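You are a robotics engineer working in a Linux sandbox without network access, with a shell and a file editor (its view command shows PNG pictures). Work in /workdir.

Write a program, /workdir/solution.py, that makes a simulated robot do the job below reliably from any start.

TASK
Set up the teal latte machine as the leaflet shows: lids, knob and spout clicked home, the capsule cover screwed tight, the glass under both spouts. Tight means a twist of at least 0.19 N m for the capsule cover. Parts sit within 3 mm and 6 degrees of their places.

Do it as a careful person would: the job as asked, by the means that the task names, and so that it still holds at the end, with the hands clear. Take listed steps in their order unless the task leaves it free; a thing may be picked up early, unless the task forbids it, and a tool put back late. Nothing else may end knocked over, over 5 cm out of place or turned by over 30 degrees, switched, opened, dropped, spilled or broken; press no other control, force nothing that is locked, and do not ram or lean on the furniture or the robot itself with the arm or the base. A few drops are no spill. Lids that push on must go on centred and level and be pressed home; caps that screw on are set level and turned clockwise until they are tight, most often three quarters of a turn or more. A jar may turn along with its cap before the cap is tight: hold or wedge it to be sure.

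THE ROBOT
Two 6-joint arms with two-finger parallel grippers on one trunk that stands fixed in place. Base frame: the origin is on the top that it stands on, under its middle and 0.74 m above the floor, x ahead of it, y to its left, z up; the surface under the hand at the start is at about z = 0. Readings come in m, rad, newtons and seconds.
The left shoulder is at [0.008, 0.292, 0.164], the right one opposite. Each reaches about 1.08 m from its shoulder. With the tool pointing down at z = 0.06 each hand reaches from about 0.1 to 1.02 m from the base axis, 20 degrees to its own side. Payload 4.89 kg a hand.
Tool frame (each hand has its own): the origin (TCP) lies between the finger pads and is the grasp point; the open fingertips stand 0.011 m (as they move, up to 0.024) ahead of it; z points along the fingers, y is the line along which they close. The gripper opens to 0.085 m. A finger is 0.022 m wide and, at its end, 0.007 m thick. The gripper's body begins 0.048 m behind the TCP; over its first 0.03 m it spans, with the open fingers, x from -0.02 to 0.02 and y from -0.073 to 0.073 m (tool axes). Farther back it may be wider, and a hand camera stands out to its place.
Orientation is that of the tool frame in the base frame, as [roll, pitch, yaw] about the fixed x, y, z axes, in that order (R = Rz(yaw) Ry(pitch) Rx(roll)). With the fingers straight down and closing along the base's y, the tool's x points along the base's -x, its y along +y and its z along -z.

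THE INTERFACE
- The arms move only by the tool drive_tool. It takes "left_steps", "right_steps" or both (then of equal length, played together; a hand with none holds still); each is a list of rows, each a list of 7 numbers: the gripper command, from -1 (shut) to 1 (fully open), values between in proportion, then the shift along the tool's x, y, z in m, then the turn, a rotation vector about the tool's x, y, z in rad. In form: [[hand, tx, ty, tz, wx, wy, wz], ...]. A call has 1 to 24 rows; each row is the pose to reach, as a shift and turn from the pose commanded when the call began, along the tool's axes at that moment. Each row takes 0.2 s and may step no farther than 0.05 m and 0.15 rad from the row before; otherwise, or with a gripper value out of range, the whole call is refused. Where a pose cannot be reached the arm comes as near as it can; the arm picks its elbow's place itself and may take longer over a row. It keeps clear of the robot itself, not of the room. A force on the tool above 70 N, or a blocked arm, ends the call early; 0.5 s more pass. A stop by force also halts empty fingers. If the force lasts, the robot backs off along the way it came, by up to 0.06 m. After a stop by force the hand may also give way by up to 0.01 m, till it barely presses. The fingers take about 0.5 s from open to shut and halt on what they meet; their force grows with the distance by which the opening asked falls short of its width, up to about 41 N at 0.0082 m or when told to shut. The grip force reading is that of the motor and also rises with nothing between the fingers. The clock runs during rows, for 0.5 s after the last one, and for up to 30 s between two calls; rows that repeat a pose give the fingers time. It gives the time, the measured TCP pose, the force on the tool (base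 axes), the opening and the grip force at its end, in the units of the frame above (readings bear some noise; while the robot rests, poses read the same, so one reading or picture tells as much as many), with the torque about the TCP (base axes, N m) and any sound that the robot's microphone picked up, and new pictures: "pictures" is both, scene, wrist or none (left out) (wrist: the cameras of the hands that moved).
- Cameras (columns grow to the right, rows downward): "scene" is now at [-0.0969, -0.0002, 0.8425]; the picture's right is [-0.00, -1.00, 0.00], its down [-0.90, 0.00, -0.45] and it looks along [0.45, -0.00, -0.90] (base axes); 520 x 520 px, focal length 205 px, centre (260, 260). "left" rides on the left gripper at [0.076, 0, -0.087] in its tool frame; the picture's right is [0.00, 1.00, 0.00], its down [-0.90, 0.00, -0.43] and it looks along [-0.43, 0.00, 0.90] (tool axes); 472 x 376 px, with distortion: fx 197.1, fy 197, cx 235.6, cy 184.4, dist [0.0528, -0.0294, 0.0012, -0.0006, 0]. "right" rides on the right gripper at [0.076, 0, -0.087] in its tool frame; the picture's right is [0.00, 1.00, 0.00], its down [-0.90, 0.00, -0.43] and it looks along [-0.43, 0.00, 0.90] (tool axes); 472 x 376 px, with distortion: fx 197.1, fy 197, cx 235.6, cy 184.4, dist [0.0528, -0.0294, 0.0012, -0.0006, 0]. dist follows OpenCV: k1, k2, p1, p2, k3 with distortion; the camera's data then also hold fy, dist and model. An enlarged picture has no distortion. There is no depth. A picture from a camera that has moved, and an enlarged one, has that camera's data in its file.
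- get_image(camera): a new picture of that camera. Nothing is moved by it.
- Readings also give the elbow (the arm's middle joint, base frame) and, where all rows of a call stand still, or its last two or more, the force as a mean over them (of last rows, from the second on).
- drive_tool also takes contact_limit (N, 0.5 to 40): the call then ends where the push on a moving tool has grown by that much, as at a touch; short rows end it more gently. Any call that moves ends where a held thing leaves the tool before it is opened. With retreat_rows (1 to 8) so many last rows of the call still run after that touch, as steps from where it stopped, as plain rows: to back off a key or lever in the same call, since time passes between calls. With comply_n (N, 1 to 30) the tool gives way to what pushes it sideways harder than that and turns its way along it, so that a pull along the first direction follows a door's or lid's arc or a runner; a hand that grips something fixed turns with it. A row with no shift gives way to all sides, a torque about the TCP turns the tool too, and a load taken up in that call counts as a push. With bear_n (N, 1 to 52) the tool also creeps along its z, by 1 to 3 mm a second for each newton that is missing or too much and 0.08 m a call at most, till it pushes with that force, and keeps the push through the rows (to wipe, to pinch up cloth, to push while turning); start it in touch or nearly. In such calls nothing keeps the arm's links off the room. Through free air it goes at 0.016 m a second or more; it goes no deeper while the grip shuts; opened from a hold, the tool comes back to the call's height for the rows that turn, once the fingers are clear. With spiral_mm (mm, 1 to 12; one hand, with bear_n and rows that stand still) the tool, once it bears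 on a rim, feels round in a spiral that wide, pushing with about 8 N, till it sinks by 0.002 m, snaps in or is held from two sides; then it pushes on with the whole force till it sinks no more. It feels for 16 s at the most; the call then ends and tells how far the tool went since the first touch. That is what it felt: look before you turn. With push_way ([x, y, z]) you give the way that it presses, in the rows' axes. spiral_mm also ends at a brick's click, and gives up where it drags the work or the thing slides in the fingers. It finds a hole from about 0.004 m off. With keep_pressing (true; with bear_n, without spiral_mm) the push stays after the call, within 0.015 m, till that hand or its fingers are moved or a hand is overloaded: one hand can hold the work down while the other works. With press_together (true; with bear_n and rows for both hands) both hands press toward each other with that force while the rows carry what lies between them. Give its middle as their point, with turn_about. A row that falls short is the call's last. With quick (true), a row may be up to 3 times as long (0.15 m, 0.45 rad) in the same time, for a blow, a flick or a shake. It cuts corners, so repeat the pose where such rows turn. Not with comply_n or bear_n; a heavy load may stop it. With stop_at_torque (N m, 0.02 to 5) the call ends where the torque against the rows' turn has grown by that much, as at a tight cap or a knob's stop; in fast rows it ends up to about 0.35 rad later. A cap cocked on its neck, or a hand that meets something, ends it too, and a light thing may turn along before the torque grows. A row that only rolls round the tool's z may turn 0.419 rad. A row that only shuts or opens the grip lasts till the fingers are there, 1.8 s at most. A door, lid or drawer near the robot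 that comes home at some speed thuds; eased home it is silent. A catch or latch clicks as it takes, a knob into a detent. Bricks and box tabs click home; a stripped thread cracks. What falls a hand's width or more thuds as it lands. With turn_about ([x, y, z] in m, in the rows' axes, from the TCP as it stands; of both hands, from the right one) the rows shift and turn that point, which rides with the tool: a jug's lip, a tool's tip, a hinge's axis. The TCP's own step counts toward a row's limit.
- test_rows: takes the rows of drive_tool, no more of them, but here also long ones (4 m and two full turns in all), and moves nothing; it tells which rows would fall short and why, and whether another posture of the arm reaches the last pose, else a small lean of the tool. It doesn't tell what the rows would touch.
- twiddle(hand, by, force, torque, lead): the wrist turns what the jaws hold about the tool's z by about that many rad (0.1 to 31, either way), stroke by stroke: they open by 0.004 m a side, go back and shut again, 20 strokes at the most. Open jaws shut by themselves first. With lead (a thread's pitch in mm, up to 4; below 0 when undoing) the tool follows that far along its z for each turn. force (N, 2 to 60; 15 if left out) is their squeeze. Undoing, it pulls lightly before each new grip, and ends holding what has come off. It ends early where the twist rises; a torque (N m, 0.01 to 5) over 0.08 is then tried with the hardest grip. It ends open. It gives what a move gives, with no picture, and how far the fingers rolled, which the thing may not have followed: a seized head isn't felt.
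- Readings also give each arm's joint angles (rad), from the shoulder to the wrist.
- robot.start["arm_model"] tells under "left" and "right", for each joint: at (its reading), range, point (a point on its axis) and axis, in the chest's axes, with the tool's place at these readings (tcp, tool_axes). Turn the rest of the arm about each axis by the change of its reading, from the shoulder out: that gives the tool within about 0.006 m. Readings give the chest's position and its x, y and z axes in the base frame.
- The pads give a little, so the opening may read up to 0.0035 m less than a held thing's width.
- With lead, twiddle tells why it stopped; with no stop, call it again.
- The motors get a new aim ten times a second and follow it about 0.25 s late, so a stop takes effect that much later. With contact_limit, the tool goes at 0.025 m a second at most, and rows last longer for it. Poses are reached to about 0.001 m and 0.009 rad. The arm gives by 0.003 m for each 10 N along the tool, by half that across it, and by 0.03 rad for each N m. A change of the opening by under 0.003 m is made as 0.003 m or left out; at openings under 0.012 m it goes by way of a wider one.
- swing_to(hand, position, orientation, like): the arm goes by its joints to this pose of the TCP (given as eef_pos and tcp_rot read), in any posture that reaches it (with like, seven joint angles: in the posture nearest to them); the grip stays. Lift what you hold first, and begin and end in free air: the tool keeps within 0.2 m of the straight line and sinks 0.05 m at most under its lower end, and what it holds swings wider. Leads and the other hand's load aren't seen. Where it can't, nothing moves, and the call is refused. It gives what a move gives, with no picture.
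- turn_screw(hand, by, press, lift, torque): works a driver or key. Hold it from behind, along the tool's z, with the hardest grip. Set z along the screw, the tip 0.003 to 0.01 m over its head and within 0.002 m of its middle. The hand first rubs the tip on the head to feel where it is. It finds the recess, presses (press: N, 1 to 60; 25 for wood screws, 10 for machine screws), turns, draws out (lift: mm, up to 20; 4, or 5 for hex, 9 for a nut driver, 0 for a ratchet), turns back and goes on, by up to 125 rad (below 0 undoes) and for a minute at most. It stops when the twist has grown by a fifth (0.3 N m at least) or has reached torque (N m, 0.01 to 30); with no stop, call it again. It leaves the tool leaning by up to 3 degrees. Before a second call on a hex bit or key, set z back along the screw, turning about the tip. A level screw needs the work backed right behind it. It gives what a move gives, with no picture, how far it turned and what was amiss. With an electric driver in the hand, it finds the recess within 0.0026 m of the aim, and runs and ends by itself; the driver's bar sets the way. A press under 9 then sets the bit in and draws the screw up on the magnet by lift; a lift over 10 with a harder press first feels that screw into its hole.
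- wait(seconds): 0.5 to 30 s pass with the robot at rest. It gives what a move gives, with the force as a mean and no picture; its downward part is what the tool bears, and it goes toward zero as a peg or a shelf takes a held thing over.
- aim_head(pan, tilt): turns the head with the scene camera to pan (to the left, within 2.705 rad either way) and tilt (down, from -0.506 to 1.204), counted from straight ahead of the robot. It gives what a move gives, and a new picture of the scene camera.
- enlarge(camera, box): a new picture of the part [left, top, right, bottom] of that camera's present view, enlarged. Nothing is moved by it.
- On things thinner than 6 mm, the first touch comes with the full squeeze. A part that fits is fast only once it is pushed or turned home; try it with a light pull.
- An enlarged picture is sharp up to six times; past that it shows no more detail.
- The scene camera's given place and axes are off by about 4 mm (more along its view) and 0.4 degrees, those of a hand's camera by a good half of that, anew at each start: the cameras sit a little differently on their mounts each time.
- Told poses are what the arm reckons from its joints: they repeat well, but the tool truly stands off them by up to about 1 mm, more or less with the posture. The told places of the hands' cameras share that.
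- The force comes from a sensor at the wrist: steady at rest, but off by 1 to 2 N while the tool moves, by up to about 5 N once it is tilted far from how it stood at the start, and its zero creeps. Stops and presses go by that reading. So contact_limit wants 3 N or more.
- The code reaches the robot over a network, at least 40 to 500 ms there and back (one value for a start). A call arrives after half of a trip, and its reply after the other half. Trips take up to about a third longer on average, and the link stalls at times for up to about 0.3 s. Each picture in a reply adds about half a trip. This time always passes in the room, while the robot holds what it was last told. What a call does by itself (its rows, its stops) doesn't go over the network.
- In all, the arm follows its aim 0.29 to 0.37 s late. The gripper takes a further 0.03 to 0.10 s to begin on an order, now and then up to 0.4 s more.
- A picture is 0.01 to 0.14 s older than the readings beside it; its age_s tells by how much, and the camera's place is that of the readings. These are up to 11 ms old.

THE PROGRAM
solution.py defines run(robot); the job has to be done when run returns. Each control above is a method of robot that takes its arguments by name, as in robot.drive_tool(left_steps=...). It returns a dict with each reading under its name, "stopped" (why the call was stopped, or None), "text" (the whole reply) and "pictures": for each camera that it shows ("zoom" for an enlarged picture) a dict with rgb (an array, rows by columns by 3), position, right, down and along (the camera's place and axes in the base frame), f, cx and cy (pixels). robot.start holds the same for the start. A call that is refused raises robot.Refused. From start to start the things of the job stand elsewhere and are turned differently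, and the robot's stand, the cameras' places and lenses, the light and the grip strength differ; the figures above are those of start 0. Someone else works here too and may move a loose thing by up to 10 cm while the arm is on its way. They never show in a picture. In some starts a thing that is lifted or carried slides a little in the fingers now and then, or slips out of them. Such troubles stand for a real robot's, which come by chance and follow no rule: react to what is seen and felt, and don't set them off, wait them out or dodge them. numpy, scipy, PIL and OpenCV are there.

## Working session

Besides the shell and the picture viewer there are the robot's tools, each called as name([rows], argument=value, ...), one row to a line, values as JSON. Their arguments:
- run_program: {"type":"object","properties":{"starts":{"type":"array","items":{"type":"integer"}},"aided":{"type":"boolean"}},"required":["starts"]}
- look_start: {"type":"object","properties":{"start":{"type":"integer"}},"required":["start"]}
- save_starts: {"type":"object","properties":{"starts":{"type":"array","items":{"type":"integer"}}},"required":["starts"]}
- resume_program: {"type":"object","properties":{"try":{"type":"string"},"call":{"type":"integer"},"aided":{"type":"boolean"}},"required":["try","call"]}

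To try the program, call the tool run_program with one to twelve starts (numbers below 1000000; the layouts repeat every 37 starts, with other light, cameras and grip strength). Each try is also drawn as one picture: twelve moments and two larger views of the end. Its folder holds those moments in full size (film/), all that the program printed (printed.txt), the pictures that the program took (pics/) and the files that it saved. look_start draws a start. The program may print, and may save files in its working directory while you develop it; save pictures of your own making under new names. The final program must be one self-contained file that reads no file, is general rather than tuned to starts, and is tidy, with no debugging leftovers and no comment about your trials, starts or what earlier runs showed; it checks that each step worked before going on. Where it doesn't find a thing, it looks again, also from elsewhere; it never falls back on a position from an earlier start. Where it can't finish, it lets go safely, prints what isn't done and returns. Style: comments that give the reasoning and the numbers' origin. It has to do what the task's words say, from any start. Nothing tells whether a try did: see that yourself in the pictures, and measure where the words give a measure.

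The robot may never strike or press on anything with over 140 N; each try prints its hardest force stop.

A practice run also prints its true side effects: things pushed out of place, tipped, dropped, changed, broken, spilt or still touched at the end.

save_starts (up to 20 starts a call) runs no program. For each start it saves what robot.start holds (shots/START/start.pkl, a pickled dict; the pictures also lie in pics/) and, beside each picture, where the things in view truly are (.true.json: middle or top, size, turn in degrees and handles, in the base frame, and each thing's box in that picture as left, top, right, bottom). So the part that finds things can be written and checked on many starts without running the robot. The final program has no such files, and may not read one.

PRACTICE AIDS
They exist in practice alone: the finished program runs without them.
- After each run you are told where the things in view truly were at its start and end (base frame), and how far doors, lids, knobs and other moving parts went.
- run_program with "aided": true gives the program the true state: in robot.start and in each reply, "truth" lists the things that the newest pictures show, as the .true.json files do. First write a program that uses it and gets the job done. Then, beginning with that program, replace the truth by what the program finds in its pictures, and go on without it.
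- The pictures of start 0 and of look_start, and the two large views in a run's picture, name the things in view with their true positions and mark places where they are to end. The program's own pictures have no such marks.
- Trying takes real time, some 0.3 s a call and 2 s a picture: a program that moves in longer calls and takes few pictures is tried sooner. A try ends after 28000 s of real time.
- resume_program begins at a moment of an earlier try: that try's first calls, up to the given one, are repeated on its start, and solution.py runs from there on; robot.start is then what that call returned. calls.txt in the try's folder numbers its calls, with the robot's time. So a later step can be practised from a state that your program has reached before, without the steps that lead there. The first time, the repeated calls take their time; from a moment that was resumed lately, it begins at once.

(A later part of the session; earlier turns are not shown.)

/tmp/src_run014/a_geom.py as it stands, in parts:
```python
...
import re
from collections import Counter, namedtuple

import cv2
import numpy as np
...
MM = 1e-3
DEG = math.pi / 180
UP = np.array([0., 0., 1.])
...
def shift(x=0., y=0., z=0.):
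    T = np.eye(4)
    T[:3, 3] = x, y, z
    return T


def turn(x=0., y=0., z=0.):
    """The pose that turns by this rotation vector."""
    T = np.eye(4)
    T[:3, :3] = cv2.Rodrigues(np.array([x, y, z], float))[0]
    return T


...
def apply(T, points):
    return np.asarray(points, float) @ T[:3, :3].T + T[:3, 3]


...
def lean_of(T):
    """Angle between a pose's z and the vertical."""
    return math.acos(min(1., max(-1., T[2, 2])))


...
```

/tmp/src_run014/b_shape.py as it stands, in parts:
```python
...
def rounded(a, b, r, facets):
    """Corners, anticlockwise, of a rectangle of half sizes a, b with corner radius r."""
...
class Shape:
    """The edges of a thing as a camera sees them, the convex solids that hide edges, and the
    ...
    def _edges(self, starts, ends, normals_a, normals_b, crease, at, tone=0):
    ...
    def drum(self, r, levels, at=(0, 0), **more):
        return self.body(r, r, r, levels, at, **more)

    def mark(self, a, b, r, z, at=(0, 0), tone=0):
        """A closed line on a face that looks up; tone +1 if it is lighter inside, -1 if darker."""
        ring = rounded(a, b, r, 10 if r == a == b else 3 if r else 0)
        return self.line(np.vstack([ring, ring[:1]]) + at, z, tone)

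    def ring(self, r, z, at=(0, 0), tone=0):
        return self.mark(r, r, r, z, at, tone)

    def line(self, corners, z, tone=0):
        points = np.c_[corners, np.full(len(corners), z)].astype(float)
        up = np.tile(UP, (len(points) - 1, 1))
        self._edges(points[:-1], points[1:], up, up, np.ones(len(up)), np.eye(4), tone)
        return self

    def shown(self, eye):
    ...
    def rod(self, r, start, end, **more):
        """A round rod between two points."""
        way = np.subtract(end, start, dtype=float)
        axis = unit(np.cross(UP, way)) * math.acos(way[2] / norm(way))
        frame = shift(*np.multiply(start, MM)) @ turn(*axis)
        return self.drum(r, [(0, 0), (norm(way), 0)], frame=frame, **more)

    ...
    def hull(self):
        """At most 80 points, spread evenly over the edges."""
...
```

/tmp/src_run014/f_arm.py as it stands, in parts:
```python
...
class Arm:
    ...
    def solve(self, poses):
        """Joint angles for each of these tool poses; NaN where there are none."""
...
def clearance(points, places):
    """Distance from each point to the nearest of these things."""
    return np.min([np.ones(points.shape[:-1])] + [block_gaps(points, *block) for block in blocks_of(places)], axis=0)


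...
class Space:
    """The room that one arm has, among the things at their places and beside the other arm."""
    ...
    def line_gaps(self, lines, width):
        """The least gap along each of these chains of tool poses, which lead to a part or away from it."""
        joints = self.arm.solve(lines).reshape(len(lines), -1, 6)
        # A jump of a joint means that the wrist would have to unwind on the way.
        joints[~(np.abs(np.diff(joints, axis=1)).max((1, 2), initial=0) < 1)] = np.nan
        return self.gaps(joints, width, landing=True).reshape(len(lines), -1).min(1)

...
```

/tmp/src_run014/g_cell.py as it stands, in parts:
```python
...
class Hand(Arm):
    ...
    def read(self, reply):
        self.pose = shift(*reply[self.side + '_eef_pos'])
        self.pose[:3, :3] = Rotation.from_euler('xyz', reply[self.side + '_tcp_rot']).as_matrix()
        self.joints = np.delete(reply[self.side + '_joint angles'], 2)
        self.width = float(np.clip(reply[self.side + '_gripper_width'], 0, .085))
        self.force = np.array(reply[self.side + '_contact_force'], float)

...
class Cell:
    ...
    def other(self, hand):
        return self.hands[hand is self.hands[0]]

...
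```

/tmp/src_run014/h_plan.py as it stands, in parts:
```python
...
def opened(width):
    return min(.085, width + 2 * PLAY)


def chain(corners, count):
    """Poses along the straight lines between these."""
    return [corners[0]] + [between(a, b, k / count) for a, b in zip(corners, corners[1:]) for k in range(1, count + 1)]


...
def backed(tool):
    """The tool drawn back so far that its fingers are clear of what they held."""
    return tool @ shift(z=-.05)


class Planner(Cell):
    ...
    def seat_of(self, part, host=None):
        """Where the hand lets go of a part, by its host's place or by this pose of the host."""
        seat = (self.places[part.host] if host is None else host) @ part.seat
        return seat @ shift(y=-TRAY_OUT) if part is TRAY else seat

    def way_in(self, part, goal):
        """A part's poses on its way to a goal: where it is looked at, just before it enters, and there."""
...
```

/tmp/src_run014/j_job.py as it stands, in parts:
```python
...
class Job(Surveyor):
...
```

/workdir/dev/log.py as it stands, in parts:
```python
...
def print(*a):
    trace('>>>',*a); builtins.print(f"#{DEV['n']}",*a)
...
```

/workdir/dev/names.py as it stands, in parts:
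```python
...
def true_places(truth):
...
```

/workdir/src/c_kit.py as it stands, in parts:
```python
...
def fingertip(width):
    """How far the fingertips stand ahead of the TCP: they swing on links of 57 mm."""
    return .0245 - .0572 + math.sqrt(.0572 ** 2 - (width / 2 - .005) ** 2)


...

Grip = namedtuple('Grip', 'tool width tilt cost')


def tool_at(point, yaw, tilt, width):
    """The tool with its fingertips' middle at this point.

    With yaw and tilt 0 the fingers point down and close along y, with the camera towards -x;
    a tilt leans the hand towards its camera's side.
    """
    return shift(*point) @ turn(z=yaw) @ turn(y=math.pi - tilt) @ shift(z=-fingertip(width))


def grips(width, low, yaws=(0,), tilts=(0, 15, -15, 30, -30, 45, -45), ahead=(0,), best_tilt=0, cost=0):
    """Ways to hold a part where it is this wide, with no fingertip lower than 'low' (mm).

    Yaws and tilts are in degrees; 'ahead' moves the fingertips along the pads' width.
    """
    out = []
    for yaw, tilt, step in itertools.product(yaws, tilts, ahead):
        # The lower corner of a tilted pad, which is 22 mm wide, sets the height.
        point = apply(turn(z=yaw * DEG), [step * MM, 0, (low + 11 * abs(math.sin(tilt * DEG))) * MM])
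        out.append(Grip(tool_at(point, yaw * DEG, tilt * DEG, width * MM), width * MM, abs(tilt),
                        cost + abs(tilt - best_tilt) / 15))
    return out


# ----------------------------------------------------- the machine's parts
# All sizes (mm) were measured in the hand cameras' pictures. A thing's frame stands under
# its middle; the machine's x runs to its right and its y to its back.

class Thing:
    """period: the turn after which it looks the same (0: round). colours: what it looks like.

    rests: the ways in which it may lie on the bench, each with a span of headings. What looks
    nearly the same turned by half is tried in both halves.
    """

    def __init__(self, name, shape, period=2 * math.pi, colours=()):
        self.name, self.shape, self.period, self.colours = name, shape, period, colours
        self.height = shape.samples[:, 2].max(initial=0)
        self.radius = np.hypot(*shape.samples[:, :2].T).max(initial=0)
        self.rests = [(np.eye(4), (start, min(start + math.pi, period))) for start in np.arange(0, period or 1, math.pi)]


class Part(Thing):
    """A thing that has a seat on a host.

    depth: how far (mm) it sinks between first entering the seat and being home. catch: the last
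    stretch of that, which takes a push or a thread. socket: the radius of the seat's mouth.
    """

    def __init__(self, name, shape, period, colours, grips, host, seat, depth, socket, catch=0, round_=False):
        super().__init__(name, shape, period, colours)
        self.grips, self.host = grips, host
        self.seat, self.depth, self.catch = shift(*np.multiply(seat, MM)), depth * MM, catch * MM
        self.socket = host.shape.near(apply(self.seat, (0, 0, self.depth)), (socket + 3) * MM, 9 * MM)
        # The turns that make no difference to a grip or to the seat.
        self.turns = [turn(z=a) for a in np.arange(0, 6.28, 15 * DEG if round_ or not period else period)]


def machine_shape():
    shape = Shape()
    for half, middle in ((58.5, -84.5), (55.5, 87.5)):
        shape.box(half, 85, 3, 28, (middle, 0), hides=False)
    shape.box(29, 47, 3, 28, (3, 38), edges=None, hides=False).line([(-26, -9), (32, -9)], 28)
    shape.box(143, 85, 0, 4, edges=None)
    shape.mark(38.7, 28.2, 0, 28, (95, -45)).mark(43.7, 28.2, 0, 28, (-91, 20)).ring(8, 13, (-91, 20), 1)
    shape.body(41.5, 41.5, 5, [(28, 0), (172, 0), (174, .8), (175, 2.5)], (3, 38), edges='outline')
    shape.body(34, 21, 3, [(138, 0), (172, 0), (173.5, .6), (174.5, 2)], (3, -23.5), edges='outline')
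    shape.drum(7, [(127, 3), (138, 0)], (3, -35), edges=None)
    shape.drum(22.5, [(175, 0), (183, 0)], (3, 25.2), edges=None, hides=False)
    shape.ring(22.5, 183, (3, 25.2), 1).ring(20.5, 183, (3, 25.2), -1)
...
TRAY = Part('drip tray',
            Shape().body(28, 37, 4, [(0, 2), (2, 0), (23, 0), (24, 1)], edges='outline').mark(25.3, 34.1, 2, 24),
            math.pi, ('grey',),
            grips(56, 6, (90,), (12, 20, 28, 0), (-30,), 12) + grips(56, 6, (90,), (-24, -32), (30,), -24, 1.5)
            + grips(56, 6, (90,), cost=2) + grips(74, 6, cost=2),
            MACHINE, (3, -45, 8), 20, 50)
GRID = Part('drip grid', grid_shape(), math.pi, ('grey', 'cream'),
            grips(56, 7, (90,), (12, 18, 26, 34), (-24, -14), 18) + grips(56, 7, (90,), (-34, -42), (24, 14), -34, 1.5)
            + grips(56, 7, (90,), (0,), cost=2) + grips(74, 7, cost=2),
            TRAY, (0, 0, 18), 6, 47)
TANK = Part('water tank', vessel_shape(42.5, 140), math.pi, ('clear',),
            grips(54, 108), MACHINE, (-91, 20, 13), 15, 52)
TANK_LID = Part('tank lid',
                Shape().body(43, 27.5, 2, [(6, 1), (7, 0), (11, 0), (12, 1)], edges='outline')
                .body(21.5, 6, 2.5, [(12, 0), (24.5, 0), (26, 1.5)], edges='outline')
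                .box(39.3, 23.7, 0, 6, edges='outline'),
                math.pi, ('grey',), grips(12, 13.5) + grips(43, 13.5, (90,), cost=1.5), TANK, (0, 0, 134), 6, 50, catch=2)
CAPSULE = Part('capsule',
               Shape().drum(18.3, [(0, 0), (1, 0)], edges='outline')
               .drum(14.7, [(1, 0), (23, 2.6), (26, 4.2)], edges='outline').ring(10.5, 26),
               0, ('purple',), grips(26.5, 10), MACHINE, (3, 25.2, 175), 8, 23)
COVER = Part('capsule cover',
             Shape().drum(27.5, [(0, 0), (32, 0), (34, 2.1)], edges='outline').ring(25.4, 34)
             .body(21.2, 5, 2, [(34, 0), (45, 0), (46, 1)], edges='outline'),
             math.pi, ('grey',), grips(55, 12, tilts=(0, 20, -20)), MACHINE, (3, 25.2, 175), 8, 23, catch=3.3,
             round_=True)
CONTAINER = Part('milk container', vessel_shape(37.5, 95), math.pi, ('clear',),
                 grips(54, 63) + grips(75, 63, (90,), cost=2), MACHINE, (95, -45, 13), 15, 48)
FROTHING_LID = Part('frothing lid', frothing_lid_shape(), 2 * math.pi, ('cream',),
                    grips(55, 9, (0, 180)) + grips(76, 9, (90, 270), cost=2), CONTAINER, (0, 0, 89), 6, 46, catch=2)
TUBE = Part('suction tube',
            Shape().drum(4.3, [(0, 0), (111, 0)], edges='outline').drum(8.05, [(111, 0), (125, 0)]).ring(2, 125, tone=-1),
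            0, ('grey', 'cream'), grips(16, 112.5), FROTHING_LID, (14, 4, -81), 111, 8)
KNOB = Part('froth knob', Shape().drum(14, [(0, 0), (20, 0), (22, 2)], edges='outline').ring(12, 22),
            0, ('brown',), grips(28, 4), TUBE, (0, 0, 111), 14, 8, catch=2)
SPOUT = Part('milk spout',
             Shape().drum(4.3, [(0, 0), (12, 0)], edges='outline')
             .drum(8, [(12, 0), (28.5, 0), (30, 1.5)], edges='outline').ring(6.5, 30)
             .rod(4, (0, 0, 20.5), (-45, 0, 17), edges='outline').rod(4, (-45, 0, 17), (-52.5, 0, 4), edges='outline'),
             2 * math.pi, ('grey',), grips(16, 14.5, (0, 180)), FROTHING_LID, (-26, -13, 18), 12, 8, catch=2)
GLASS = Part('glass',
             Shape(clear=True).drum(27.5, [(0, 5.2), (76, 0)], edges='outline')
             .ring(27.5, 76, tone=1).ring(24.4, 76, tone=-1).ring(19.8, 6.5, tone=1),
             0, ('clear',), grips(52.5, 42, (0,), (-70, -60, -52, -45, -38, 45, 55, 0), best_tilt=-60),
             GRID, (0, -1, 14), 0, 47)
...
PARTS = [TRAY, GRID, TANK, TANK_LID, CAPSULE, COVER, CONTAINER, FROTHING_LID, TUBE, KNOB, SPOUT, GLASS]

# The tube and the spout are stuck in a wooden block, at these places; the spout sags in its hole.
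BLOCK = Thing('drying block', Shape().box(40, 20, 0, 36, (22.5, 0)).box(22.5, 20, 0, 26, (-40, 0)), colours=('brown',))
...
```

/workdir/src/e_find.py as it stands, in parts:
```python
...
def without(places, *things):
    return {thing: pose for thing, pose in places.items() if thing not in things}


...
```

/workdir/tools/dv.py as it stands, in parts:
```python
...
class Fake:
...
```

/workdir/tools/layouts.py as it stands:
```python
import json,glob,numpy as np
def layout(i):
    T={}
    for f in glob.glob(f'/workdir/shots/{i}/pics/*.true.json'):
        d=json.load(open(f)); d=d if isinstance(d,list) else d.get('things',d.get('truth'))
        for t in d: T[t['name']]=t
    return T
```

```bash
cd /workdir && python3 - <<'EOF'
import re
def sub(path, old, new, count=1):
    s=open(path).read()
    assert s.count(old)>=1, (path, old)
    assert count!=1 or s.count(old)==1, (path, old, s.count(old))
    open(path,'w').write(s.replace(old,new))

# ---- shapes: marks on undersides
sub('src/b_shape.py','''    def mark(self, a, b, r, z, at=(0, 0), tone=0):
        """A closed line on a face that looks up; tone +1 if it is lighter inside, -1 if darker."""
        ring = rounded(a, b, r, 10 if r == a == b else 3 if r else 0)
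        return self.line(np.vstack([ring, ring[:1]]) + at, z, tone)

    def ring(self, r, z, at=(0, 0), tone=0):
        return self.mark(r, r, r, z, at, tone)

    def line(self, corners, z, tone=0):
        points = np.c_[corners, np.full(len(corners), z)].astype(float)
        up = np.tile(UP, (len(points) - 1, 1))
        self._edges(points[:-1], points[1:], up, up, np.ones(len(up)), np.eye(4), tone)
        return self
''','''    def mark(self, a, b, r, z, at=(0, 0), tone=0, face=1):
        """A closed line on a face that looks up (or, with face -1, down).

        Its tone is +1 if it is lighter inside, -1 if darker.
        """
        ring = rounded(a, b, r, 10 if r == a == b else 3 if r else 0)[::face]
        return self.line(np.vstack([ring, ring[:1]]) + at, z, tone, face)

    def ring(self, r, z, at=(0, 0), tone=0, face=1):
        return self.mark(r, r, r, z, at, tone, face)

    def line(self, corners, z, tone=0, face=1):
        points = np.c_[corners, np.full(len(corners), z)].astype(float)
        normals = np.tile(face * UP, (len(points) - 1, 1))
        self._edges(points[:-1], points[1:], normals, normals, np.ones(len(normals)), np.eye(4), tone)
        return self
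''')
sub('src/a_geom.py','''from collections import Counter, namedtuple
''','''from collections import Counter
from dataclasses import dataclass
''')
s=open('src/c_kit.py').read()
a=s.index("Grip = namedtuple"); b=s.index("def tool_at")
s=s[:a]+'''@dataclass(eq=False)
class Grip:
    """The tool's pose in a part's frame, the part's width there, the tilt in degrees, and how little it is liked."""
    tool: np.ndarray
    width: float
    tilt: float
    cost: float


'''+s[b:]
s=s.replace('''                        cost + abs(tilt - best_tilt) / 15))
    return out
''','''                        cost + abs(tilt - best_tilt) / 15))
    return out


def slanted(width, height, yaws=(0,), tilts=(45, 60, 90, 120, 135, 180), past=0):
    """Ways to hold a fallen part, with the fingertips this far past a point of its axis (mm).

    Going from one slant to the opposite one, the hand turns the part by a quarter.
    """
    return [Grip(tool_at((0, 0, height * MM), yaw * DEG, tilt * DEG, width * MM) @ shift(z=past * MM), width * MM, abs(tilt), 0)
            for yaw in yaws for tilt in {*tilts, *np.negative(tilts)}]
''')
a=s.index("class Thing:"); b=s.index("class Part(Thing)")
s=s[:a]+'''class Thing:
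    """period: the turn after which it looks the same (0: round). colours: what it looks like.

    rests: how it stands on the bench, with a span of headings. What looks nearly the same turned by half
    is tried in both halves. falls: the same for the ways in which it may lie after a fall.
    """

    def __init__(self, name, shape, period=2 * math.pi, colours=()):
        self.name, self.shape, self.period, self.colours = name, shape, period, colours
        self.height = shape.samples[:, 2].max(initial=0)
        self.radius = np.hypot(*shape.samples[:, :2].T).max(initial=0)
        self.rests = [(np.eye(4), (start, min(start + math.pi, period))) for start in np.arange(0, period or 1, math.pi)]
        self.falls = []


'''+s[b:]
s=s.replace('''        self.turns = [turn(z=a) for a in np.arange(0, 6.28, 15 * DEG if round_ or not period else period)]
''','''        self.turns = [turn(z=a) for a in np.arange(0, 6.28, 15 * DEG if round_ or not period else period)]
        self.fallen_grips = []

    def may_fall(self, attitudes, fallen_grips):
        """Note how it may come to lie, as (roll, pitch, spin about its own axis) in degrees, and how it is held then."""
        self.fallen_grips = fallen_grips
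        for roll, pitch, spin in np.multiply(attitudes, DEG):
            pose = turn(roll, pitch) @ turn(z=spin)
            points = apply(pose, self.shape.samples[:, :3])
            middle = (points.min(0) + points.max(0)) / 2
            upside_down = lean_of(pose) > 179 * DEG
            self.falls.append((shift(-middle[0], -middle[1], -points[:, 2].min()) @ pose,
                               (0, self.period if upside_down else 2 * math.pi)))
''')
s=s.replace("[(0, 2), (2, 0), (23, 0), (24, 1)], edges='outline').mark(25.3, 34.1, 2, 24)","[(0, 2), (2, 0), (23.3, 0), (24, .7)], edges='outline').mark(25.5, 34.3, 2, 24)")
s=s.replace("""KNOB = Part('froth knob', Shape().drum(14, [(0, 0), (20, 0), (22, 2)], edges='outline').ring(12, 22),""",
"""KNOB = Part('froth knob',
            Shape().drum(14, [(0, 0), (20, 0), (22, 2)], edges='outline').ring(12, 22).ring(9, 0, face=-1),""")
s=s.replace(""".drum(8, [(12, 0), (28.5, 0), (30, 1.5)], edges='outline').ring(6.5, 30)
             .rod(4, (0, 0, 20.5), (-45, 0, 17), edges='outline').rod(4, (-45, 0, 17), (-52.5, 0, 4), edges='outline'),""",
""".drum(7.9, [(12, 0), (28.2, 0), (30, 1.8)], edges='outline').ring(6.1, 30)
             .rod(4, (0, 0, 20.5), (-46, 0, 17), edges='outline').rod(4, (-46, 0, 17), (-53, 0, 4), edges='outline'),""")
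s=s.replace("""Shape(clear=True).drum(27.5, [(0, 5.2), (76, 0)], edges='outline')
             .ring(27.5, 76, tone=1).ring(24.4, 76, tone=-1)""","""Shape(clear=True).drum(27.75, [(0, 5.4), (76.3, 0)], edges='outline')
             .ring(27.75, 76.3, tone=1).ring(24.7, 76.3, tone=-1)""")
s=s.replace('''# The tube and the spout are stuck in a wooden block''','''# The attitudes follow from the shapes. The grid and the tank lid don't stay on their edges: let go
# at 75 degrees, they tip over onto their feet.
FLAT_SIDES = [(90, 0, 0), (0, 90, 0), (180, 0, 0)]
TRAY.may_fall(FLAT_SIDES, slanted(56, 12, (90,)) + slanted(74, 12))
GRID.may_fall([(75, 0, 0), (180, 0, 0)], slanted(56, 4.5, (90,), (135,)) + slanted(56, 3, (90,), (120,)))
TANK.may_fall(FLAT_SIDES, slanted(54, 115, tilts=(45, 90)) + slanted(54, 25, tilts=(135, 180)))
TANK_LID.may_fall([(0, 75, 0), (180, 0, 0), (147.5, 0, 0)], slanted(55, 9, tilts=(120, 135)))
CAPSULE.may_fall([(0, 105.7, 0), (0, 180, 0)],
                 slanted(26.5, 15, tilts=(45, 60, 75)) + slanted(36.6, 9, tilts=(135, 150, 180)))
COVER.may_fall([(0, 90, spin) for spin in (0, 45, 90, 135)] + [(0, 150, 90), (0, 180, 0)], slanted(55, 18))
CONTAINER.may_fall(FLAT_SIDES, slanted(54, 70, tilts=(45, 90)) + slanted(75, 70, (90,), (45, 90))
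                   + slanted(54, 25, tilts=(135, 180)))
FROTHING_LID.may_fall(FLAT_SIDES + [(-90, 0, 0), (0, -90, 0)], slanted(55, 18, (0, 180)) + slanted(76, 18, (90, 270)))
TUBE.may_fall([(0, 88.1, 0)], slanted(16, 120.7, tilts=(60,), past=1.2) + slanted(16, 118, tilts=(90,), past=5))
KNOB.may_fall([(0, 90, 0), (0, 180, 0)], slanted(28, 11))
# The spout's arm is in the way of a slanted grip, so that arm itself is taken; upright, it is held from the side.
SPOUT.may_fall([(90, 0, 5), (-90, 0, -5)],
               [Grip(shift(-.028, 0, .0184) @ turn(y=-4.4 * DEG) @ turn(x=side * 90 * DEG)
                     @ tool_at((0, 0, -3.5 * MM), yaw * DEG, 0, 8 * MM), 8 * MM, 90, 0)
                for side in (1, -1) for yaw in (0, 180)])
GLASS.may_fall([(0, 86, 0), (0, 180, 0)], slanted(52.5, 50, tilts=(45, 90)) + slanted(48, 24, tilts=(135, 180)))

# The tube and the spout are stuck in a wooden block''')
open('src/c_kit.py','w').write(s)
EOF
cat > /tmp/t.py <<'EOF'
exec(open('/workdir/src/a_geom.py').read()+open('/workdir/src/b_shape.py').read()+open('/workdir/src/c_kit.py').read())
np.set_printoptions(precision=1,suppress=True)
for p in PARTS:
    for rest,yaws in p.falls:
        out=[]
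        for g in p.fallen_grips:
            for spin in p.turns:
                T=rest@spin@g.tool
                if abs(T[2,1])<.1 and T[2,2]<-.4:
                    tip=fingertip(g.width); c=apply(T,[(x,y*(g.width/2+.003),tip) for x in(-.011,.011) for y in (-1,1)])
                    out.append((round(g.width*1e3),round(math.asin(T[2,0])/-DEG),round(c[:,2].min()*1e3,1)))
        print(p.name,round(lean_of(rest)/DEG),sorted(set(out)))
print(apply(SPOUT.falls[0][0],[(0,0,.02),(-.046,0,.017),(-.028,0,.0184)])*1e3,apply(SPOUT.falls[1][0],[(0,0,.02),(-.046,0,.017)])*1e3)
EOF
python3 /tmp/t.py
```

```text
drip tray 90 [(56, -45, np.float64(29.2)), (56, -30, np.float64(31.5)), (56, 0, np.float64(37.0)), (56, 30, np.float64(31.5)), (56, 45, np.float64(29.2))]
drip tray 90 [(74, -45, np.float64(20.2)), (74, -30, np.float64(22.5)), (74, 0, np.float64(28.0)), (74, 30, np.float64(22.5)), (74, 45, np.float64(20.2))]
drip tray 180 [(56, -60, np.float64(2.5)), (56, -45, np.float64(4.2)), (56, 0, np.float64(12.0)), (56, 45, np.float64(4.2)), (56, 60, np.float64(2.5)), (74, -60, np.float64(2.5)), (74, -45, np.float64(4.2)), (74, 0, np.float64(12.0)), (74, 45, np.float64(4.2)), (74, 60, np.float64(2.5))]
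drip grid 75 [(56, -60, np.float64(25.8)), (56, -45, np.float64(27.2)), (56, 45, np.float64(27.2)), (56, 60, np.float64(25.8))]
drip grid 180 [(56, -60, np.float64(1.5)), (56, -45, np.float64(1.7)), (56, 45, np.float64(1.7)), (56, 60, np.float64(1.5))]
water tank 90 []
water tank 90 [(54, -45, np.float64(34.7)), (54, 0, np.float64(42.5)), (54, 45, np.float64(34.7))]
water tank 180 [(54, -45, np.float64(107.2)), (54, 0, np.float64(115.0)), (54, 45, np.float64(107.2))]
tank lid 75 [(55, -60, np.float64(32.5)), (55, -45, np.float64(34.3)), (55, 45, np.float64(34.3)), (55, 60, np.float64(32.5))]
tank lid 180 [(55, -60, np.float64(7.5)), (55, -45, np.float64(9.2)), (55, 45, np.float64(9.2)), (55, 60, np.float64(7.5))]
tank lid 148 []
capsule 106 [(26, -61, np.float64(4.1)), (26, -46, np.float64(5.9)), (26, -31, np.float64(8.1)), (26, 31, np.float64(8.1)), (26, 46, np.float64(5.9)), (26, 61, np.float64(4.1)), (37, -44, np.float64(7.7)), (37, -29, np.float64(10.0)), (37, 29, np.float64(10.0)), (37, 44, np.float64(7.7))]
capsule 180 [(37, -45, np.float64(9.2)), (37, -30, np.float64(11.5)), (37, 0, np.float64(17.0)), (37, 30, np.float64(11.5)), (37, 45, np.float64(9.2))]
capsule cover 90 [(55, -45, np.float64(19.7)), (55, -30, np.float64(22.0)), (55, 0, np.float64(27.5)), (55, 30, np.float64(22.0)), (55, 45, np.float64(19.7))]
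capsule cover 90 [(55, -45, np.float64(19.7)), (55, -30, np.float64(22.0)), (55, 0, np.float64(27.5)), (55, 30, np.float64(22.0)), (55, 45, np.float64(19.7))]
capsule cover 90 [(55, -45, np.float64(19.7)), (55, -30, np.float64(22.0)), (55, 0, np.float64(27.5)), (55, 30, np.float64(22.0)), (55, 45, np.float64(19.7))]
capsule cover 90 [(55, -45, np.float64(19.7)), (55, -30, np.float64(22.0)), (55, 0, np.float64(27.5)), (55, 30, np.float64(22.0)), (55, 45, np.float64(19.7))]
capsule cover 150 [(55, -60, np.float64(17.0)), (55, -30, np.float64(21.0)), (55, -15, np.float64(23.7)), (55, 15, np.float64(23.7)), (55, 30, np.float64(21.0)), (55, 60, np.float64(17.0))]
capsule cover 180 [(55, -60, np.float64(18.5)), (55, -45, np.float64(20.2)), (55, 0, np.float64(28.0)), (55, 45, np.float64(20.2)), (55, 60, np.float64(18.5))]
milk container 90 [(75, -45, np.float64(19.2)), (75, 0, np.float64(27.0)), (75, 45, np.float64(19.2))]
milk container 90 [(54, -45, np.float64(29.7)), (54, 0, np.float64(37.5)), (54, 45, np.float64(29.7))]
milk container 180 [(54, -45, np.float64(62.2)), (54, 0, np.float64(70.0)), (54, 45, np.float64(62.2))]
frothing lid 90 [(76, -45, np.float64(19.7)), (76, -30, np.float64(22.0)), (76, 0, np.float64(27.5)), (76, 30, np.float64(22.0)), (76, 45, np.float64(19.7))]
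frothing lid 90 [(55, -45, np.float64(30.2)), (55, -30, np.float64(32.5)), (55, 0, np.float64(38.0)), (55, 30, np.float64(32.5)), (55, 45, np.float64(30.2))]
frothing lid 180 [(55, -60, np.float64(2.5)), (55, -45, np.float64(4.2)), (55, 0, np.float64(12.0)), (55, 45, np.float64(4.2)), (55, 60, np.float64(2.5)), (76, -60, np.float64(2.5)), (76, -45, np.float64(4.2)), (76, 0, np.float64(12.0)), (76, 45, np.float64(4.2)), (76, 60, np.float64(2.5))]
frothing lid 90 [(76, -45, np.float64(19.7)), (76, -30, np.float64(22.0)), (76, 0, np.float64(27.5)), (76, 30, np.float64(22.0)), (76, 45, np.float64(19.7))]
frothing lid 90 [(55, -45, np.float64(30.2)), (55, -30, np.float64(32.5)), (55, 0, np.float64(38.0)), (55, 30, np.float64(32.5)), (55, 45, np.float64(30.2))]
suction tube 88 [(16, -28, np.float64(2.1)), (16, -2, np.float64(2.9)), (16, 2, np.float64(2.9)), (16, 28, np.float64(2.1))]
froth knob 90 [(28, -45, np.float64(6.2)), (28, -30, np.float64(8.5)), (28, 0, np.float64(14.0)), (28, 30, np.float64(8.5)), (28, 45, np.float64(6.2))]
froth knob 180 [(28, -60, np.float64(1.5)), (28, -45, np.float64(3.2)), (28, 0, np.float64(11.0)), (28, 45, np.float64(3.2)), (28, 60, np.float64(1.5))]
milk spout 90 [(8, -5, np.float64(1.7)), (8, 5, np.float64(1.7))]
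milk spout 90 [(8, -5, np.float64(1.7)), (8, 5, np.float64(1.7))]
glass 86 [(48, -49, np.float64(15.7)), (48, 49, np.float64(15.7)), (52, -41, np.float64(18.6)), (52, -4, np.float64(25.1)), (52, 4, np.float64(25.1)), (52, 41, np.float64(18.6))]
glass 180 [(48, -45, np.float64(44.5)), (48, 0, np.float64(52.3)), (48, 45, np.float64(44.5))]
[[ 24.2  -5.    8.6]
 [-21.6  -2.    4.6]
 [ -3.7  -3.4   6.2]] [[ 24.2   5.    8.6]
 [-21.6   2.    4.6]]
```

```bash
cd /workdir && python3 - <<'EOF'
def sub(path, old, new):
    s=open(path).read()
    assert s.count(old)==1, (path, old, s.count(old))
    open(path,'w').write(s.replace(old,new))
sub('src/c_kit.py',"[(0, 75, 0), (180, 0, 0), (147.5, 0, 0)]","[(0, 75, 0), (180, 0, 0)]")
sub('src/c_kit.py',"[(90, 0, 5), (-90, 0, -5)]","[(90, 0, 4.3), (-90, 0, -4.3)]")
sub('src/c_kit.py','''    return [Grip(tool_at((0, 0, height * MM), yaw * DEG, tilt * DEG, width * MM) @ shift(z=past * MM), width * MM, abs(tilt), 0)
            for yaw in yaws for tilt in {*tilts, *np.negative(tilts)}]
''','''    return [Grip(tool_at((0, 0, height * MM), yaw * DEG, tilt * DEG, width * MM) @ shift(z=past * MM),
                 width * MM, abs(tilt), abs(tilt % 90 - 45) / 30)
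            for yaw in yaws for tilt in {*tilts, *np.negative(tilts)} - {-180}]
''')
sub('src/a_geom.py','from collections import Counter\n','from collections import Counter, namedtuple\n')
EOF
cat > dev/t40.py <<'EOF'
__name__='x'
exec(open('/workdir/dev/t2.py').read())
for i in range(8):
    j=Job(Fake(i)); j.places.update(true_places(layout(i).values()))
    j.seated=PARTS[:10]
    for p in j.seated: j.places[p]=j.places[p.host]@p.seat
    seat=j.seat_of(SPOUT); res=[]
    for h in j.hands:
        sp=Space(h,without(j.places,SPOUT),j.other(h),None)
        for k,g in enumerate(SPOUT.fallen_grips):
            row=''
            for yaw in range(0,360,20):
                G=seat@turn(z=yaw*DEG)
                line=[P@g.tool for P in chain(j.way_in(SPOUT,G),3)]+[backed(G@g.tool)]
                gap=sp.line_gaps([line],opened(g.width))[0]
                own=clearance(apply(G,SPOUT.shape.hull[SPOUT.shape.hull[:,0]<-.012]),without(j.places,SPOUT)).min()
                row+='.' if gap<-.5 else 'x' if gap<.0025 else 'O' if own>.002 else 'o'
            res.append(f'{h.side[0]}{k} {row}')
    print(i,seat[:3,3]*1e3,'\n   ',' '.join(res[:4]),'\n   ',' '.join(res[4:]))
EOF
python3 dev/t40.py
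```

```text
0 [ 310.33 -125.79  120.  ] 
    l0 ...x......xx.....x l1 ...x......xx.....x l2 xxx.....x......... l3 xxx.....x......... 
    r0 .....xxxxxxxxxxx.. r1 .....xxxxxxxxxxx.. r2 xxxxxxx.......xxxx r3 xxxxxxx.......xxxx
1 [337.8  -82.98 120.  ] 
    l0 ...x.....xxx...... l1 ...x.....xxx...... l2 xxx.....x...x..... l3 xxx.....x...x..... 
    r0 ......xxxxxxxxxx.. r1 ......xxxxxxxxxx.. r2 xxxxxxx........xxx r3 xxxxxxx........xxx
2 [297.8  -32.98 120.  ] 
    l0 ..xxxx..xxxx...... l1 ..xxxx..xxxx...... l2 xxx.........xx..xx l3 xxx.........xx..xx 
    r0 ......xxxxxxxxxx.. r1 ......xxxxxxxxxx.. r2 xxxxxxxx.......xxx r3 xxxxxxxx.......xxx
3 [311.47  18.13 120.  ] 
    l0 ...xxxxxxxxxx..... l1 ...xxxxxxxxxx..... l2 xxxx........xxxxxx l3 xxxx........xxxxxx 
    r0 .......xxxxx.xxxx. r1 .......xxxxx.xxxx. r2 xxx.xxxx........xx r3 xxx.xxxx........xx
4 [287.  14. 120.] 
    l0 ..xxxxxxxxxx...... l1 ..xxxxxxxxxx...... l2 xxxx........xxxxxx l3 xxxx........xxxxxx 
    r0 .......xxxxxxxxxx. r1 .......xxxxxxxxxx. r2 xxxxxxxx........xx r3 xxxxxxxx........xx
5 [352.69   0.06 120.  ] 
    l0 ...xxx..xxxx...... l1 ...xxx..xxxx...... l2 xxx.........xx..xx l3 xxx.........xx..xx 
    r0 ......xxxxx..xxx.. r1 ......xxxxx..xxx.. r2 xx..xxx........xxx r3 xx..xxx........xxx
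6 [337.  14. 120.] 
    l0 ...xxxxxxxxx...... l1 ...xxxxxxxxx...... l2 xxxx........xxxxxx l3 xxxx........xxxxxx 
    r0 .......xxxxx..xx.. r1 .......xxxxx..xx.. r2 xx..xxx.........xx r3 xx..xxx.........xx
7 [327. -42. 120.] 
    l0 ...xx...xxxx...... l1 ...xx...xxxx...... l2 xxx.....x...xx...x l3 xxx.....x...xx...x 
    r0 ......xxxxxxxxxx.. r1 ......xxxxxxxxxx.. r2 xxxxxxx........xxx r3 xxxxxxx........xxx
```

```bash
cd /workdir && cat > dev/t41.py <<'EOF'
__name__='x'
exec(open('/workdir/dev/t2.py').read())
for i in (1,3,5):
    j=Job(Fake(i)); j.places.update(true_places(layout(i).values()))
    j.seated=PARTS[:10]
    for p in j.seated: j.places[p]=j.places[p.host]@p.seat
    seat=j.seat_of(SPOUT); res=[]
    for h in j.hands:
        for k in (2,3):
          g=SPOUT.fallen_grips[k]
          for yaw in range(0,360,40):
            G=seat@turn(z=yaw*DEG)
            line=[P@g.tool for P in chain(j.way_in(SPOUT,G),3)]+[backed(G@g.tool)]
            if not np.isfinite(h.solve(line)).all(): continue
            out={'self':Space(h,{},j.other(h),None).line_gaps([line],opened(g.width))[0]}
            for t,P in without(j.places,SPOUT).items():
                out[t.name]=Space(h,{t:P},j.other(h),None).line_gaps([line],opened(g.width))[0]
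            print(i,h.side,k,yaw,(G@g.tool)[:3,2],{n:round(v*1e3) for n,v in out.items() if v<.004 and (n=='self' or v<out['self'])})
EOF
python3 dev/t41.py
```

```text
1 left 2 0 [-1.    0.02 -0.  ] {'machine': -41, 'water tank': -3, 'capsule': 2, 'milk container': 3, 'tank lid': -4, 'capsule cover': -8, 'frothing lid': -5, 'leaflet': -54, 'room': -57}
1 left 2 40 [-0.78 -0.63 -0.  ] {'machine': -51, 'water tank': -40, 'capsule': -18, 'tank lid': -40, 'capsule cover': -31, 'frothing lid': 0, 'leaflet': -51}
1 left 2 160 [ 0.93 -0.36 -0.  ] {'bench': -36, 'mast': -82, 'frothing lid': -10}
1 left 2 240 [ 0.52  0.86 -0.  ] {'self': -12, 'milk container': -14, 'frothing lid': -18, 'froth knob': -13}
1 left 3 0 [-1.    0.02 -0.  ] {'machine': -41, 'capsule': -3, 'milk container': 3, 'capsule cover': -12, 'frothing lid': -5, 'leaflet': -54, 'room': -57}
1 left 3 40 [-0.78 -0.63 -0.  ] {'machine': -39, 'water tank': -40, 'capsule': -15, 'tank lid': -40, 'capsule cover': -25, 'frothing lid': 0, 'leaflet': -51}
1 left 3 160 [ 0.93 -0.36 -0.  ] {'bench': -36, 'mast': -82, 'frothing lid': -10}
1 left 3 240 [ 0.52  0.86 -0.  ] {'self': -12, 'milk container': -14, 'frothing lid': -18, 'froth knob': -13}
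1 right 2 0 [-1.    0.02 -0.  ] {'machine': -41, 'water tank': -3, 'capsule': 2, 'milk container': 3, 'tank lid': -4, 'capsule cover': -8, 'frothing lid': -5, 'leaflet': -55, 'room': -36}
1 right 2 40 [-0.78 -0.63 -0.  ] {'machine': -51, 'water tank': -40, 'capsule': -18, 'tank lid': -40, 'capsule cover': -31, 'frothing lid': 0, 'leaflet': -54}
1 right 2 80 [-0.19 -0.98 -0.  ] {'machine': -6, 'water tank': -12, 'tank lid': -11, 'frothing lid': 0}
1 right 2 120 [ 0.48 -0.87 -0.  ] {'frothing lid': -1}
1 right 2 320 [-0.75  0.66 -0.  ] {'machine': 1, 'milk container': -1, 'frothing lid': -10, 'leaflet': -49}
1 right 3 0 [-1.    0.02 -0.  ] {'machine': -41, 'capsule': -3, 'milk container': 3, 'capsule cover': -12, 'frothing lid': -5, 'leaflet': -55, 'room': -36}
1 right 3 40 [-0.78 -0.63 -0.  ] {'machine': -39, 'water tank': -40, 'capsule': -15, 'tank lid': -40, 'capsule cover': -25, 'frothing lid': 0, 'leaflet': -54}
1 right 3 80 [-0.19 -0.98 -0.  ] {'machine': -20, 'water tank': -29, 'tank lid': -19, 'capsule cover': -5, 'frothing lid': 0}
1 right 3 120 [ 0.48 -0.87 -0.  ] {'frothing lid': -1}
1 right 3 320 [-0.75  0.66 -0.  ] {'machine': 1, 'milk container': -1, 'frothing lid': -10, 'leaflet': -49}
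3 left 2 0 [-1.    0.05 -0.  ] {'machine': -41, 'water tank': -3, 'capsule': 2, 'milk container': 3, 'tank lid': -4, 'capsule cover': -8, 'frothing lid': -5, 'leaflet': -54, 'room': -18}
3 left 2 40 [-0.8 -0.6 -0. ] {'machine': -51, 'water tank': -40, 'capsule': -18, 'tank lid': -40, 'capsule cover': -31, 'frothing lid': 0, 'leaflet': -48}
3 left 2 240 [ 0.54  0.84 -0.  ] {'milk container': -14, 'suction tube': -8, 'frothing lid': -18, 'froth knob': -13}
3 left 2 280 [-0.12  0.99 -0.  ] {'milk container': -13, 'suction tube': -11, 'frothing lid': -19, 'froth knob': -15}
3 left 2 320 [-0.73  0.68 -0.  ] {'machine': 1, 'milk container': -1, 'frothing lid': -10, 'leaflet': -53}
3 left 3 0 [-1.    0.05 -0.  ] {'machine': -41, 'capsule': -3, 'milk container': 3, 'capsule cover': -12, 'frothing lid': -5, 'leaflet': -54, 'room': -18}
3 left 3 40 [-0.8 -0.6 -0. ] {'machine': -39, 'water tank': -40, 'capsule': -15, 'tank lid': -40, 'capsule cover': -25, 'frothing lid': 0, 'leaflet': -48}
3 left 3 240 [ 0.54  0.84 -0.  ] {'milk container': -14, 'suction tube': -8, 'frothing lid': -18, 'froth knob': -13}
3 left 3 280 [-0.12  0.99 -0.  ] {'milk container': -13, 'suction tube': -11, 'frothing lid': -19, 'froth knob': -15}
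3 left 3 320 [-0.73  0.68 -0.  ] {'machine': 1, 'milk container': -1, 'frothing lid': -10, 'leaflet': -53}
3 right 2 0 [-1.    0.05 -0.  ] {'machine': -41, 'water tank': -3, 'capsule': 2, 'milk container': 3, 'tank lid': -4, 'capsule cover': -8, 'frothing lid': -5, 'leaflet': -54, 'room': -28}
3 right 2 40 [-0.8 -0.6 -0. ] {'machine': -51, 'water tank': -40, 'capsule': -18, 'tank lid': -40, 'capsule cover': -31, 'frothing lid': 0, 'leaflet': -55}
3 right 2 80 [-0.22 -0.97 -0.  ] {'machine': -6, 'water tank': -12, 'tank lid': -11, 'capsule cover': -4, 'frothing lid': 0}
3 right 2 120 [ 0.45 -0.89 -0.  ] {'self': -8}
3 right 2 320 [-0.73  0.68 -0.  ] {'machine': 1, 'milk container': -1, 'frothing lid': -10, 'leaflet': -27}
3 right 3 0 [-1.    0.05 -0.  ] {'machine': -41, 'capsule': -3, 'milk container': 3, 'capsule cover': -12, 'frothing lid': -5, 'leaflet': -54, 'room': -28}
3 right 3 40 [-0.8 -0.6 -0. ] {'machine': -39, 'water tank': -40, 'capsule': -15, 'tank lid': -40, 'capsule cover': -25, 'frothing lid': 0, 'leaflet': -55}
3 right 3 80 [-0.22 -0.97 -0.  ] {'machine': -20, 'water tank': -29, 'tank lid': -19, 'capsule cover': -5, 'frothing lid': 0}
3 right 3 120 [ 0.45 -0.89 -0.  ] {'self': -8}
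3 right 3 320 [-0.73  0.68 -0.  ] {'machine': 1, 'milk container': -1, 'frothing lid': -10, 'leaflet': -27}
5 left 2 0 [-1.   -0.05 -0.  ] {'machine': -41, 'water tank': -3, 'capsule': 2, 'milk container': 3, 'tank lid': -4, 'capsule cover': -8, 'frothing lid': -5, 'leaflet': -53, 'room': -51}
5 left 2 40 [-0.73 -0.68 -0.  ] {'machine': -51, 'water tank': -40, 'capsule': -18, 'tank lid': -40, 'capsule cover': -31, 'frothing lid': 0, 'leaflet': -51}
5 left 2 240 [ 0.45  0.89 -0.  ] {'milk container': -14, 'suction tube': -8, 'frothing lid': -18, 'froth knob': -13}
5 left 2 320 [-0.8  0.6 -0. ] {'machine': 1, 'milk container': -1, 'frothing lid': -10, 'leaflet': -54, 'room': -41}
5 left 3 0 [-1.   -0.05 -0.  ] {'machine': -41, 'capsule': -3, 'milk container': 3, 'capsule cover': -12, 'frothing lid': -5, 'leaflet': -53, 'room': -51}
5 left 3 40 [-0.73 -0.68 -0.  ] {'machine': -39, 'water tank': -40, 'capsule': -15, 'tank lid': -40, 'capsule cover': -25, 'frothing lid': 0, 'leaflet': -51}
5 left 3 240 [ 0.45  0.89 -0.  ] {'milk container': -14, 'suction tube': -8, 'frothing lid': -18, 'froth knob': -13}
5 left 3 320 [-0.8  0.6 -0. ] {'machine': 1, 'milk container': -1, 'frothing lid': -10, 'leaflet': -54, 'room': -41}
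5 right 2 0 [-1.   -0.05 -0.  ] {'machine': -41, 'water tank': -3, 'capsule': 2, 'milk container': 3, 'tank lid': -4, 'capsule cover': -8, 'frothing lid': -5, 'leaflet': -53, 'room': -66}
5 right 2 80 [-0.12 -0.99 -0.  ] {'machine': -6, 'water tank': -12, 'tank lid': -11, 'frothing lid': 0}
5 right 2 120 [ 0.54 -0.84 -0.  ] {'frothing lid': -1}
5 right 2 320 [-0.8  0.6 -0. ] {'machine': 1, 'milk container': -1, 'frothing lid': -10, 'leaflet': -53}
5 right 3 0 [-1.   -0.05 -0.  ] {'machine': -41, 'capsule': -3, 'milk container': 3, 'capsule cover': -12, 'frothing lid': -5, 'leaflet': -53, 'room': -66}
5 right 3 80 [-0.12 -0.99 -0.  ] {'machine': -20, 'water tank': -29, 'tank lid': -19, 'capsule cover': -5, 'frothing lid': 0}
5 right 3 120 [ 0.54 -0.84 -0.  ] {'frothing lid': -1}
5 right 3 320 [-0.8  0.6 -0. ] {'machine': 1, 'milk container': -1, 'frothing lid': -10, 'leaflet': -53}
```

```bash
cd /workdir && python3 - <<'EOF'
def sub(path, old, new):
    s=open(path).read()
    assert s.count(old)==1, (path, old, s.count(old))
    open(path,'w').write(s.replace(old,new))
s=open('src/c_kit.py').read()
a=s.index("def slanted"); b=s.index("# ----------------------------------------------------- the machine's parts")
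s=s[:a]+'''def slanted(width, height, yaws=(0,), tilts=(45, 60, 90, 120, 135, 180), up=0):
    """Ways to hold a fallen part, with the fingertips at this height of its axis (mm), tilted to either side.

    Going from one slant to the opposite one, the hand turns the part by a quarter. 'up' moves the pads
    along their width, away from the bench.
    """
    return [Grip(tool_at((0, 0, height * MM), yaw * DEG, tilt * DEG, width * MM) @ shift(up * MM * np.sign(tilt)),
                 width * MM, abs(tilt), abs(abs(tilt) % 90 - 45) / 30)
            for yaw in yaws for tilt in {*tilts, *np.negative(tilts)} - {-180}]


'''+s[b:]
a=s.index("TUBE.may_fall"); b=s.index("GLASS.may_fall")
s=s[:a]+'''TUBE.may_fall([(0, 88.1, 0)], slanted(16, 118.4, tilts=(60,), up=2) + slanted(16, 117, tilts=(90,)))
KNOB.may_fall([(0, 90, 0), (0, 180, 0)], slanted(28, 11))
# The spout lies on its side. It is turned by the 4 mm of its head that stand above its arm, and moved about end to end.
SPOUT.may_fall([(90, 0, 4.3), (-90, 0, -4.3)], slanted(15.8, 24.6, (90, 270), (30, 38), up=3.5)
               + [Grip(shift(z=.015) @ turn(x=side * 90 * DEG) @ tool_at((0, 0, -5 * MM), yaw * DEG, 0, .03), .03, 90, 0)
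                  for side in (1, -1) for yaw in (0, 180)])
'''+s[b:]
open('src/c_kit.py','w').write(s)
EOF
cat >> /tmp/t.py <<'EOF'
for p in (TUBE,SPOUT):
  for g in p.fallen_grips:
    tip=fingertip(g.width); print(p.name,g.tilt,(apply(g.tool,[(x,0,tip) for x in(-.011,.011)])*1e3).round(1).tolist())
EOF
python3 /tmp/t.py | grep -i "tube\|spout" | sed 's/np.float64//g'
```

```text
suction tube 88 [(16, -28, (4.0)), (16, -2, (7.8)), (16, 2, (7.8)), (16, 28, (4.0))]
milk spout 90 [(16, -60, (0.7)), (16, -52, (1.2)), (16, 52, (1.2)), (16, 60, (0.7)), (30, -4, (2.1)), (30, 4, (2.1))]
milk spout 90 [(16, -60, (0.7)), (16, -52, (1.2)), (16, 52, (1.2)), (16, 60, (0.7)), (30, -4, (2.1)), (30, 4, (2.1))]
suction tube 60 [[6.5, 0.0, 107.1], [-4.5, 0.0, 126.2]]
suction tube 60 [[4.5, 0.0, 126.2], [-6.5, 0.0, 107.1]]
suction tube 90 [[0.0, 0.0, 128.0], [0.0, 0.0, 106.0]]
suction tube 90 [[0.0, 0.0, 106.0], [-0.0, 0.0, 128.0]]
milk spout 38 [[0.0, 11.4, 15.7], [-0.0, -5.9, 29.2]]
milk spout 30 [[0.0, 12.6, 17.4], [-0.0, -6.5, 28.4]]
milk spout 38 [[0.0, 5.9, 29.2], [-0.0, -11.4, 15.7]]
milk spout 30 [[0.0, 6.5, 28.3], [-0.0, -12.6, 17.3]]
milk spout 38 [[-0.0, -11.4, 15.7], [0.0, 5.9, 29.2]]
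milk spout 30 [[-0.0, -12.6, 17.4], [0.0, 6.5, 28.4]]
milk spout 38 [[-0.0, -5.9, 29.2], [0.0, 11.4, 15.7]]
milk spout 30 [[-0.0, -6.5, 28.3], [0.0, 12.6, 17.3]]
milk spout 90 [[11.0, 5.0, 15.0], [-11.0, 5.0, 15.0]]
milk spout 90 [[-11.0, 5.0, 15.0], [11.0, 5.0, 15.0]]
milk spout 90 [[11.0, -5.0, 15.0], [-11.0, -5.0, 15.0]]
milk spout 90 [[-11.0, -5.0, 15.0], [11.0, -5.0, 15.0]]
```

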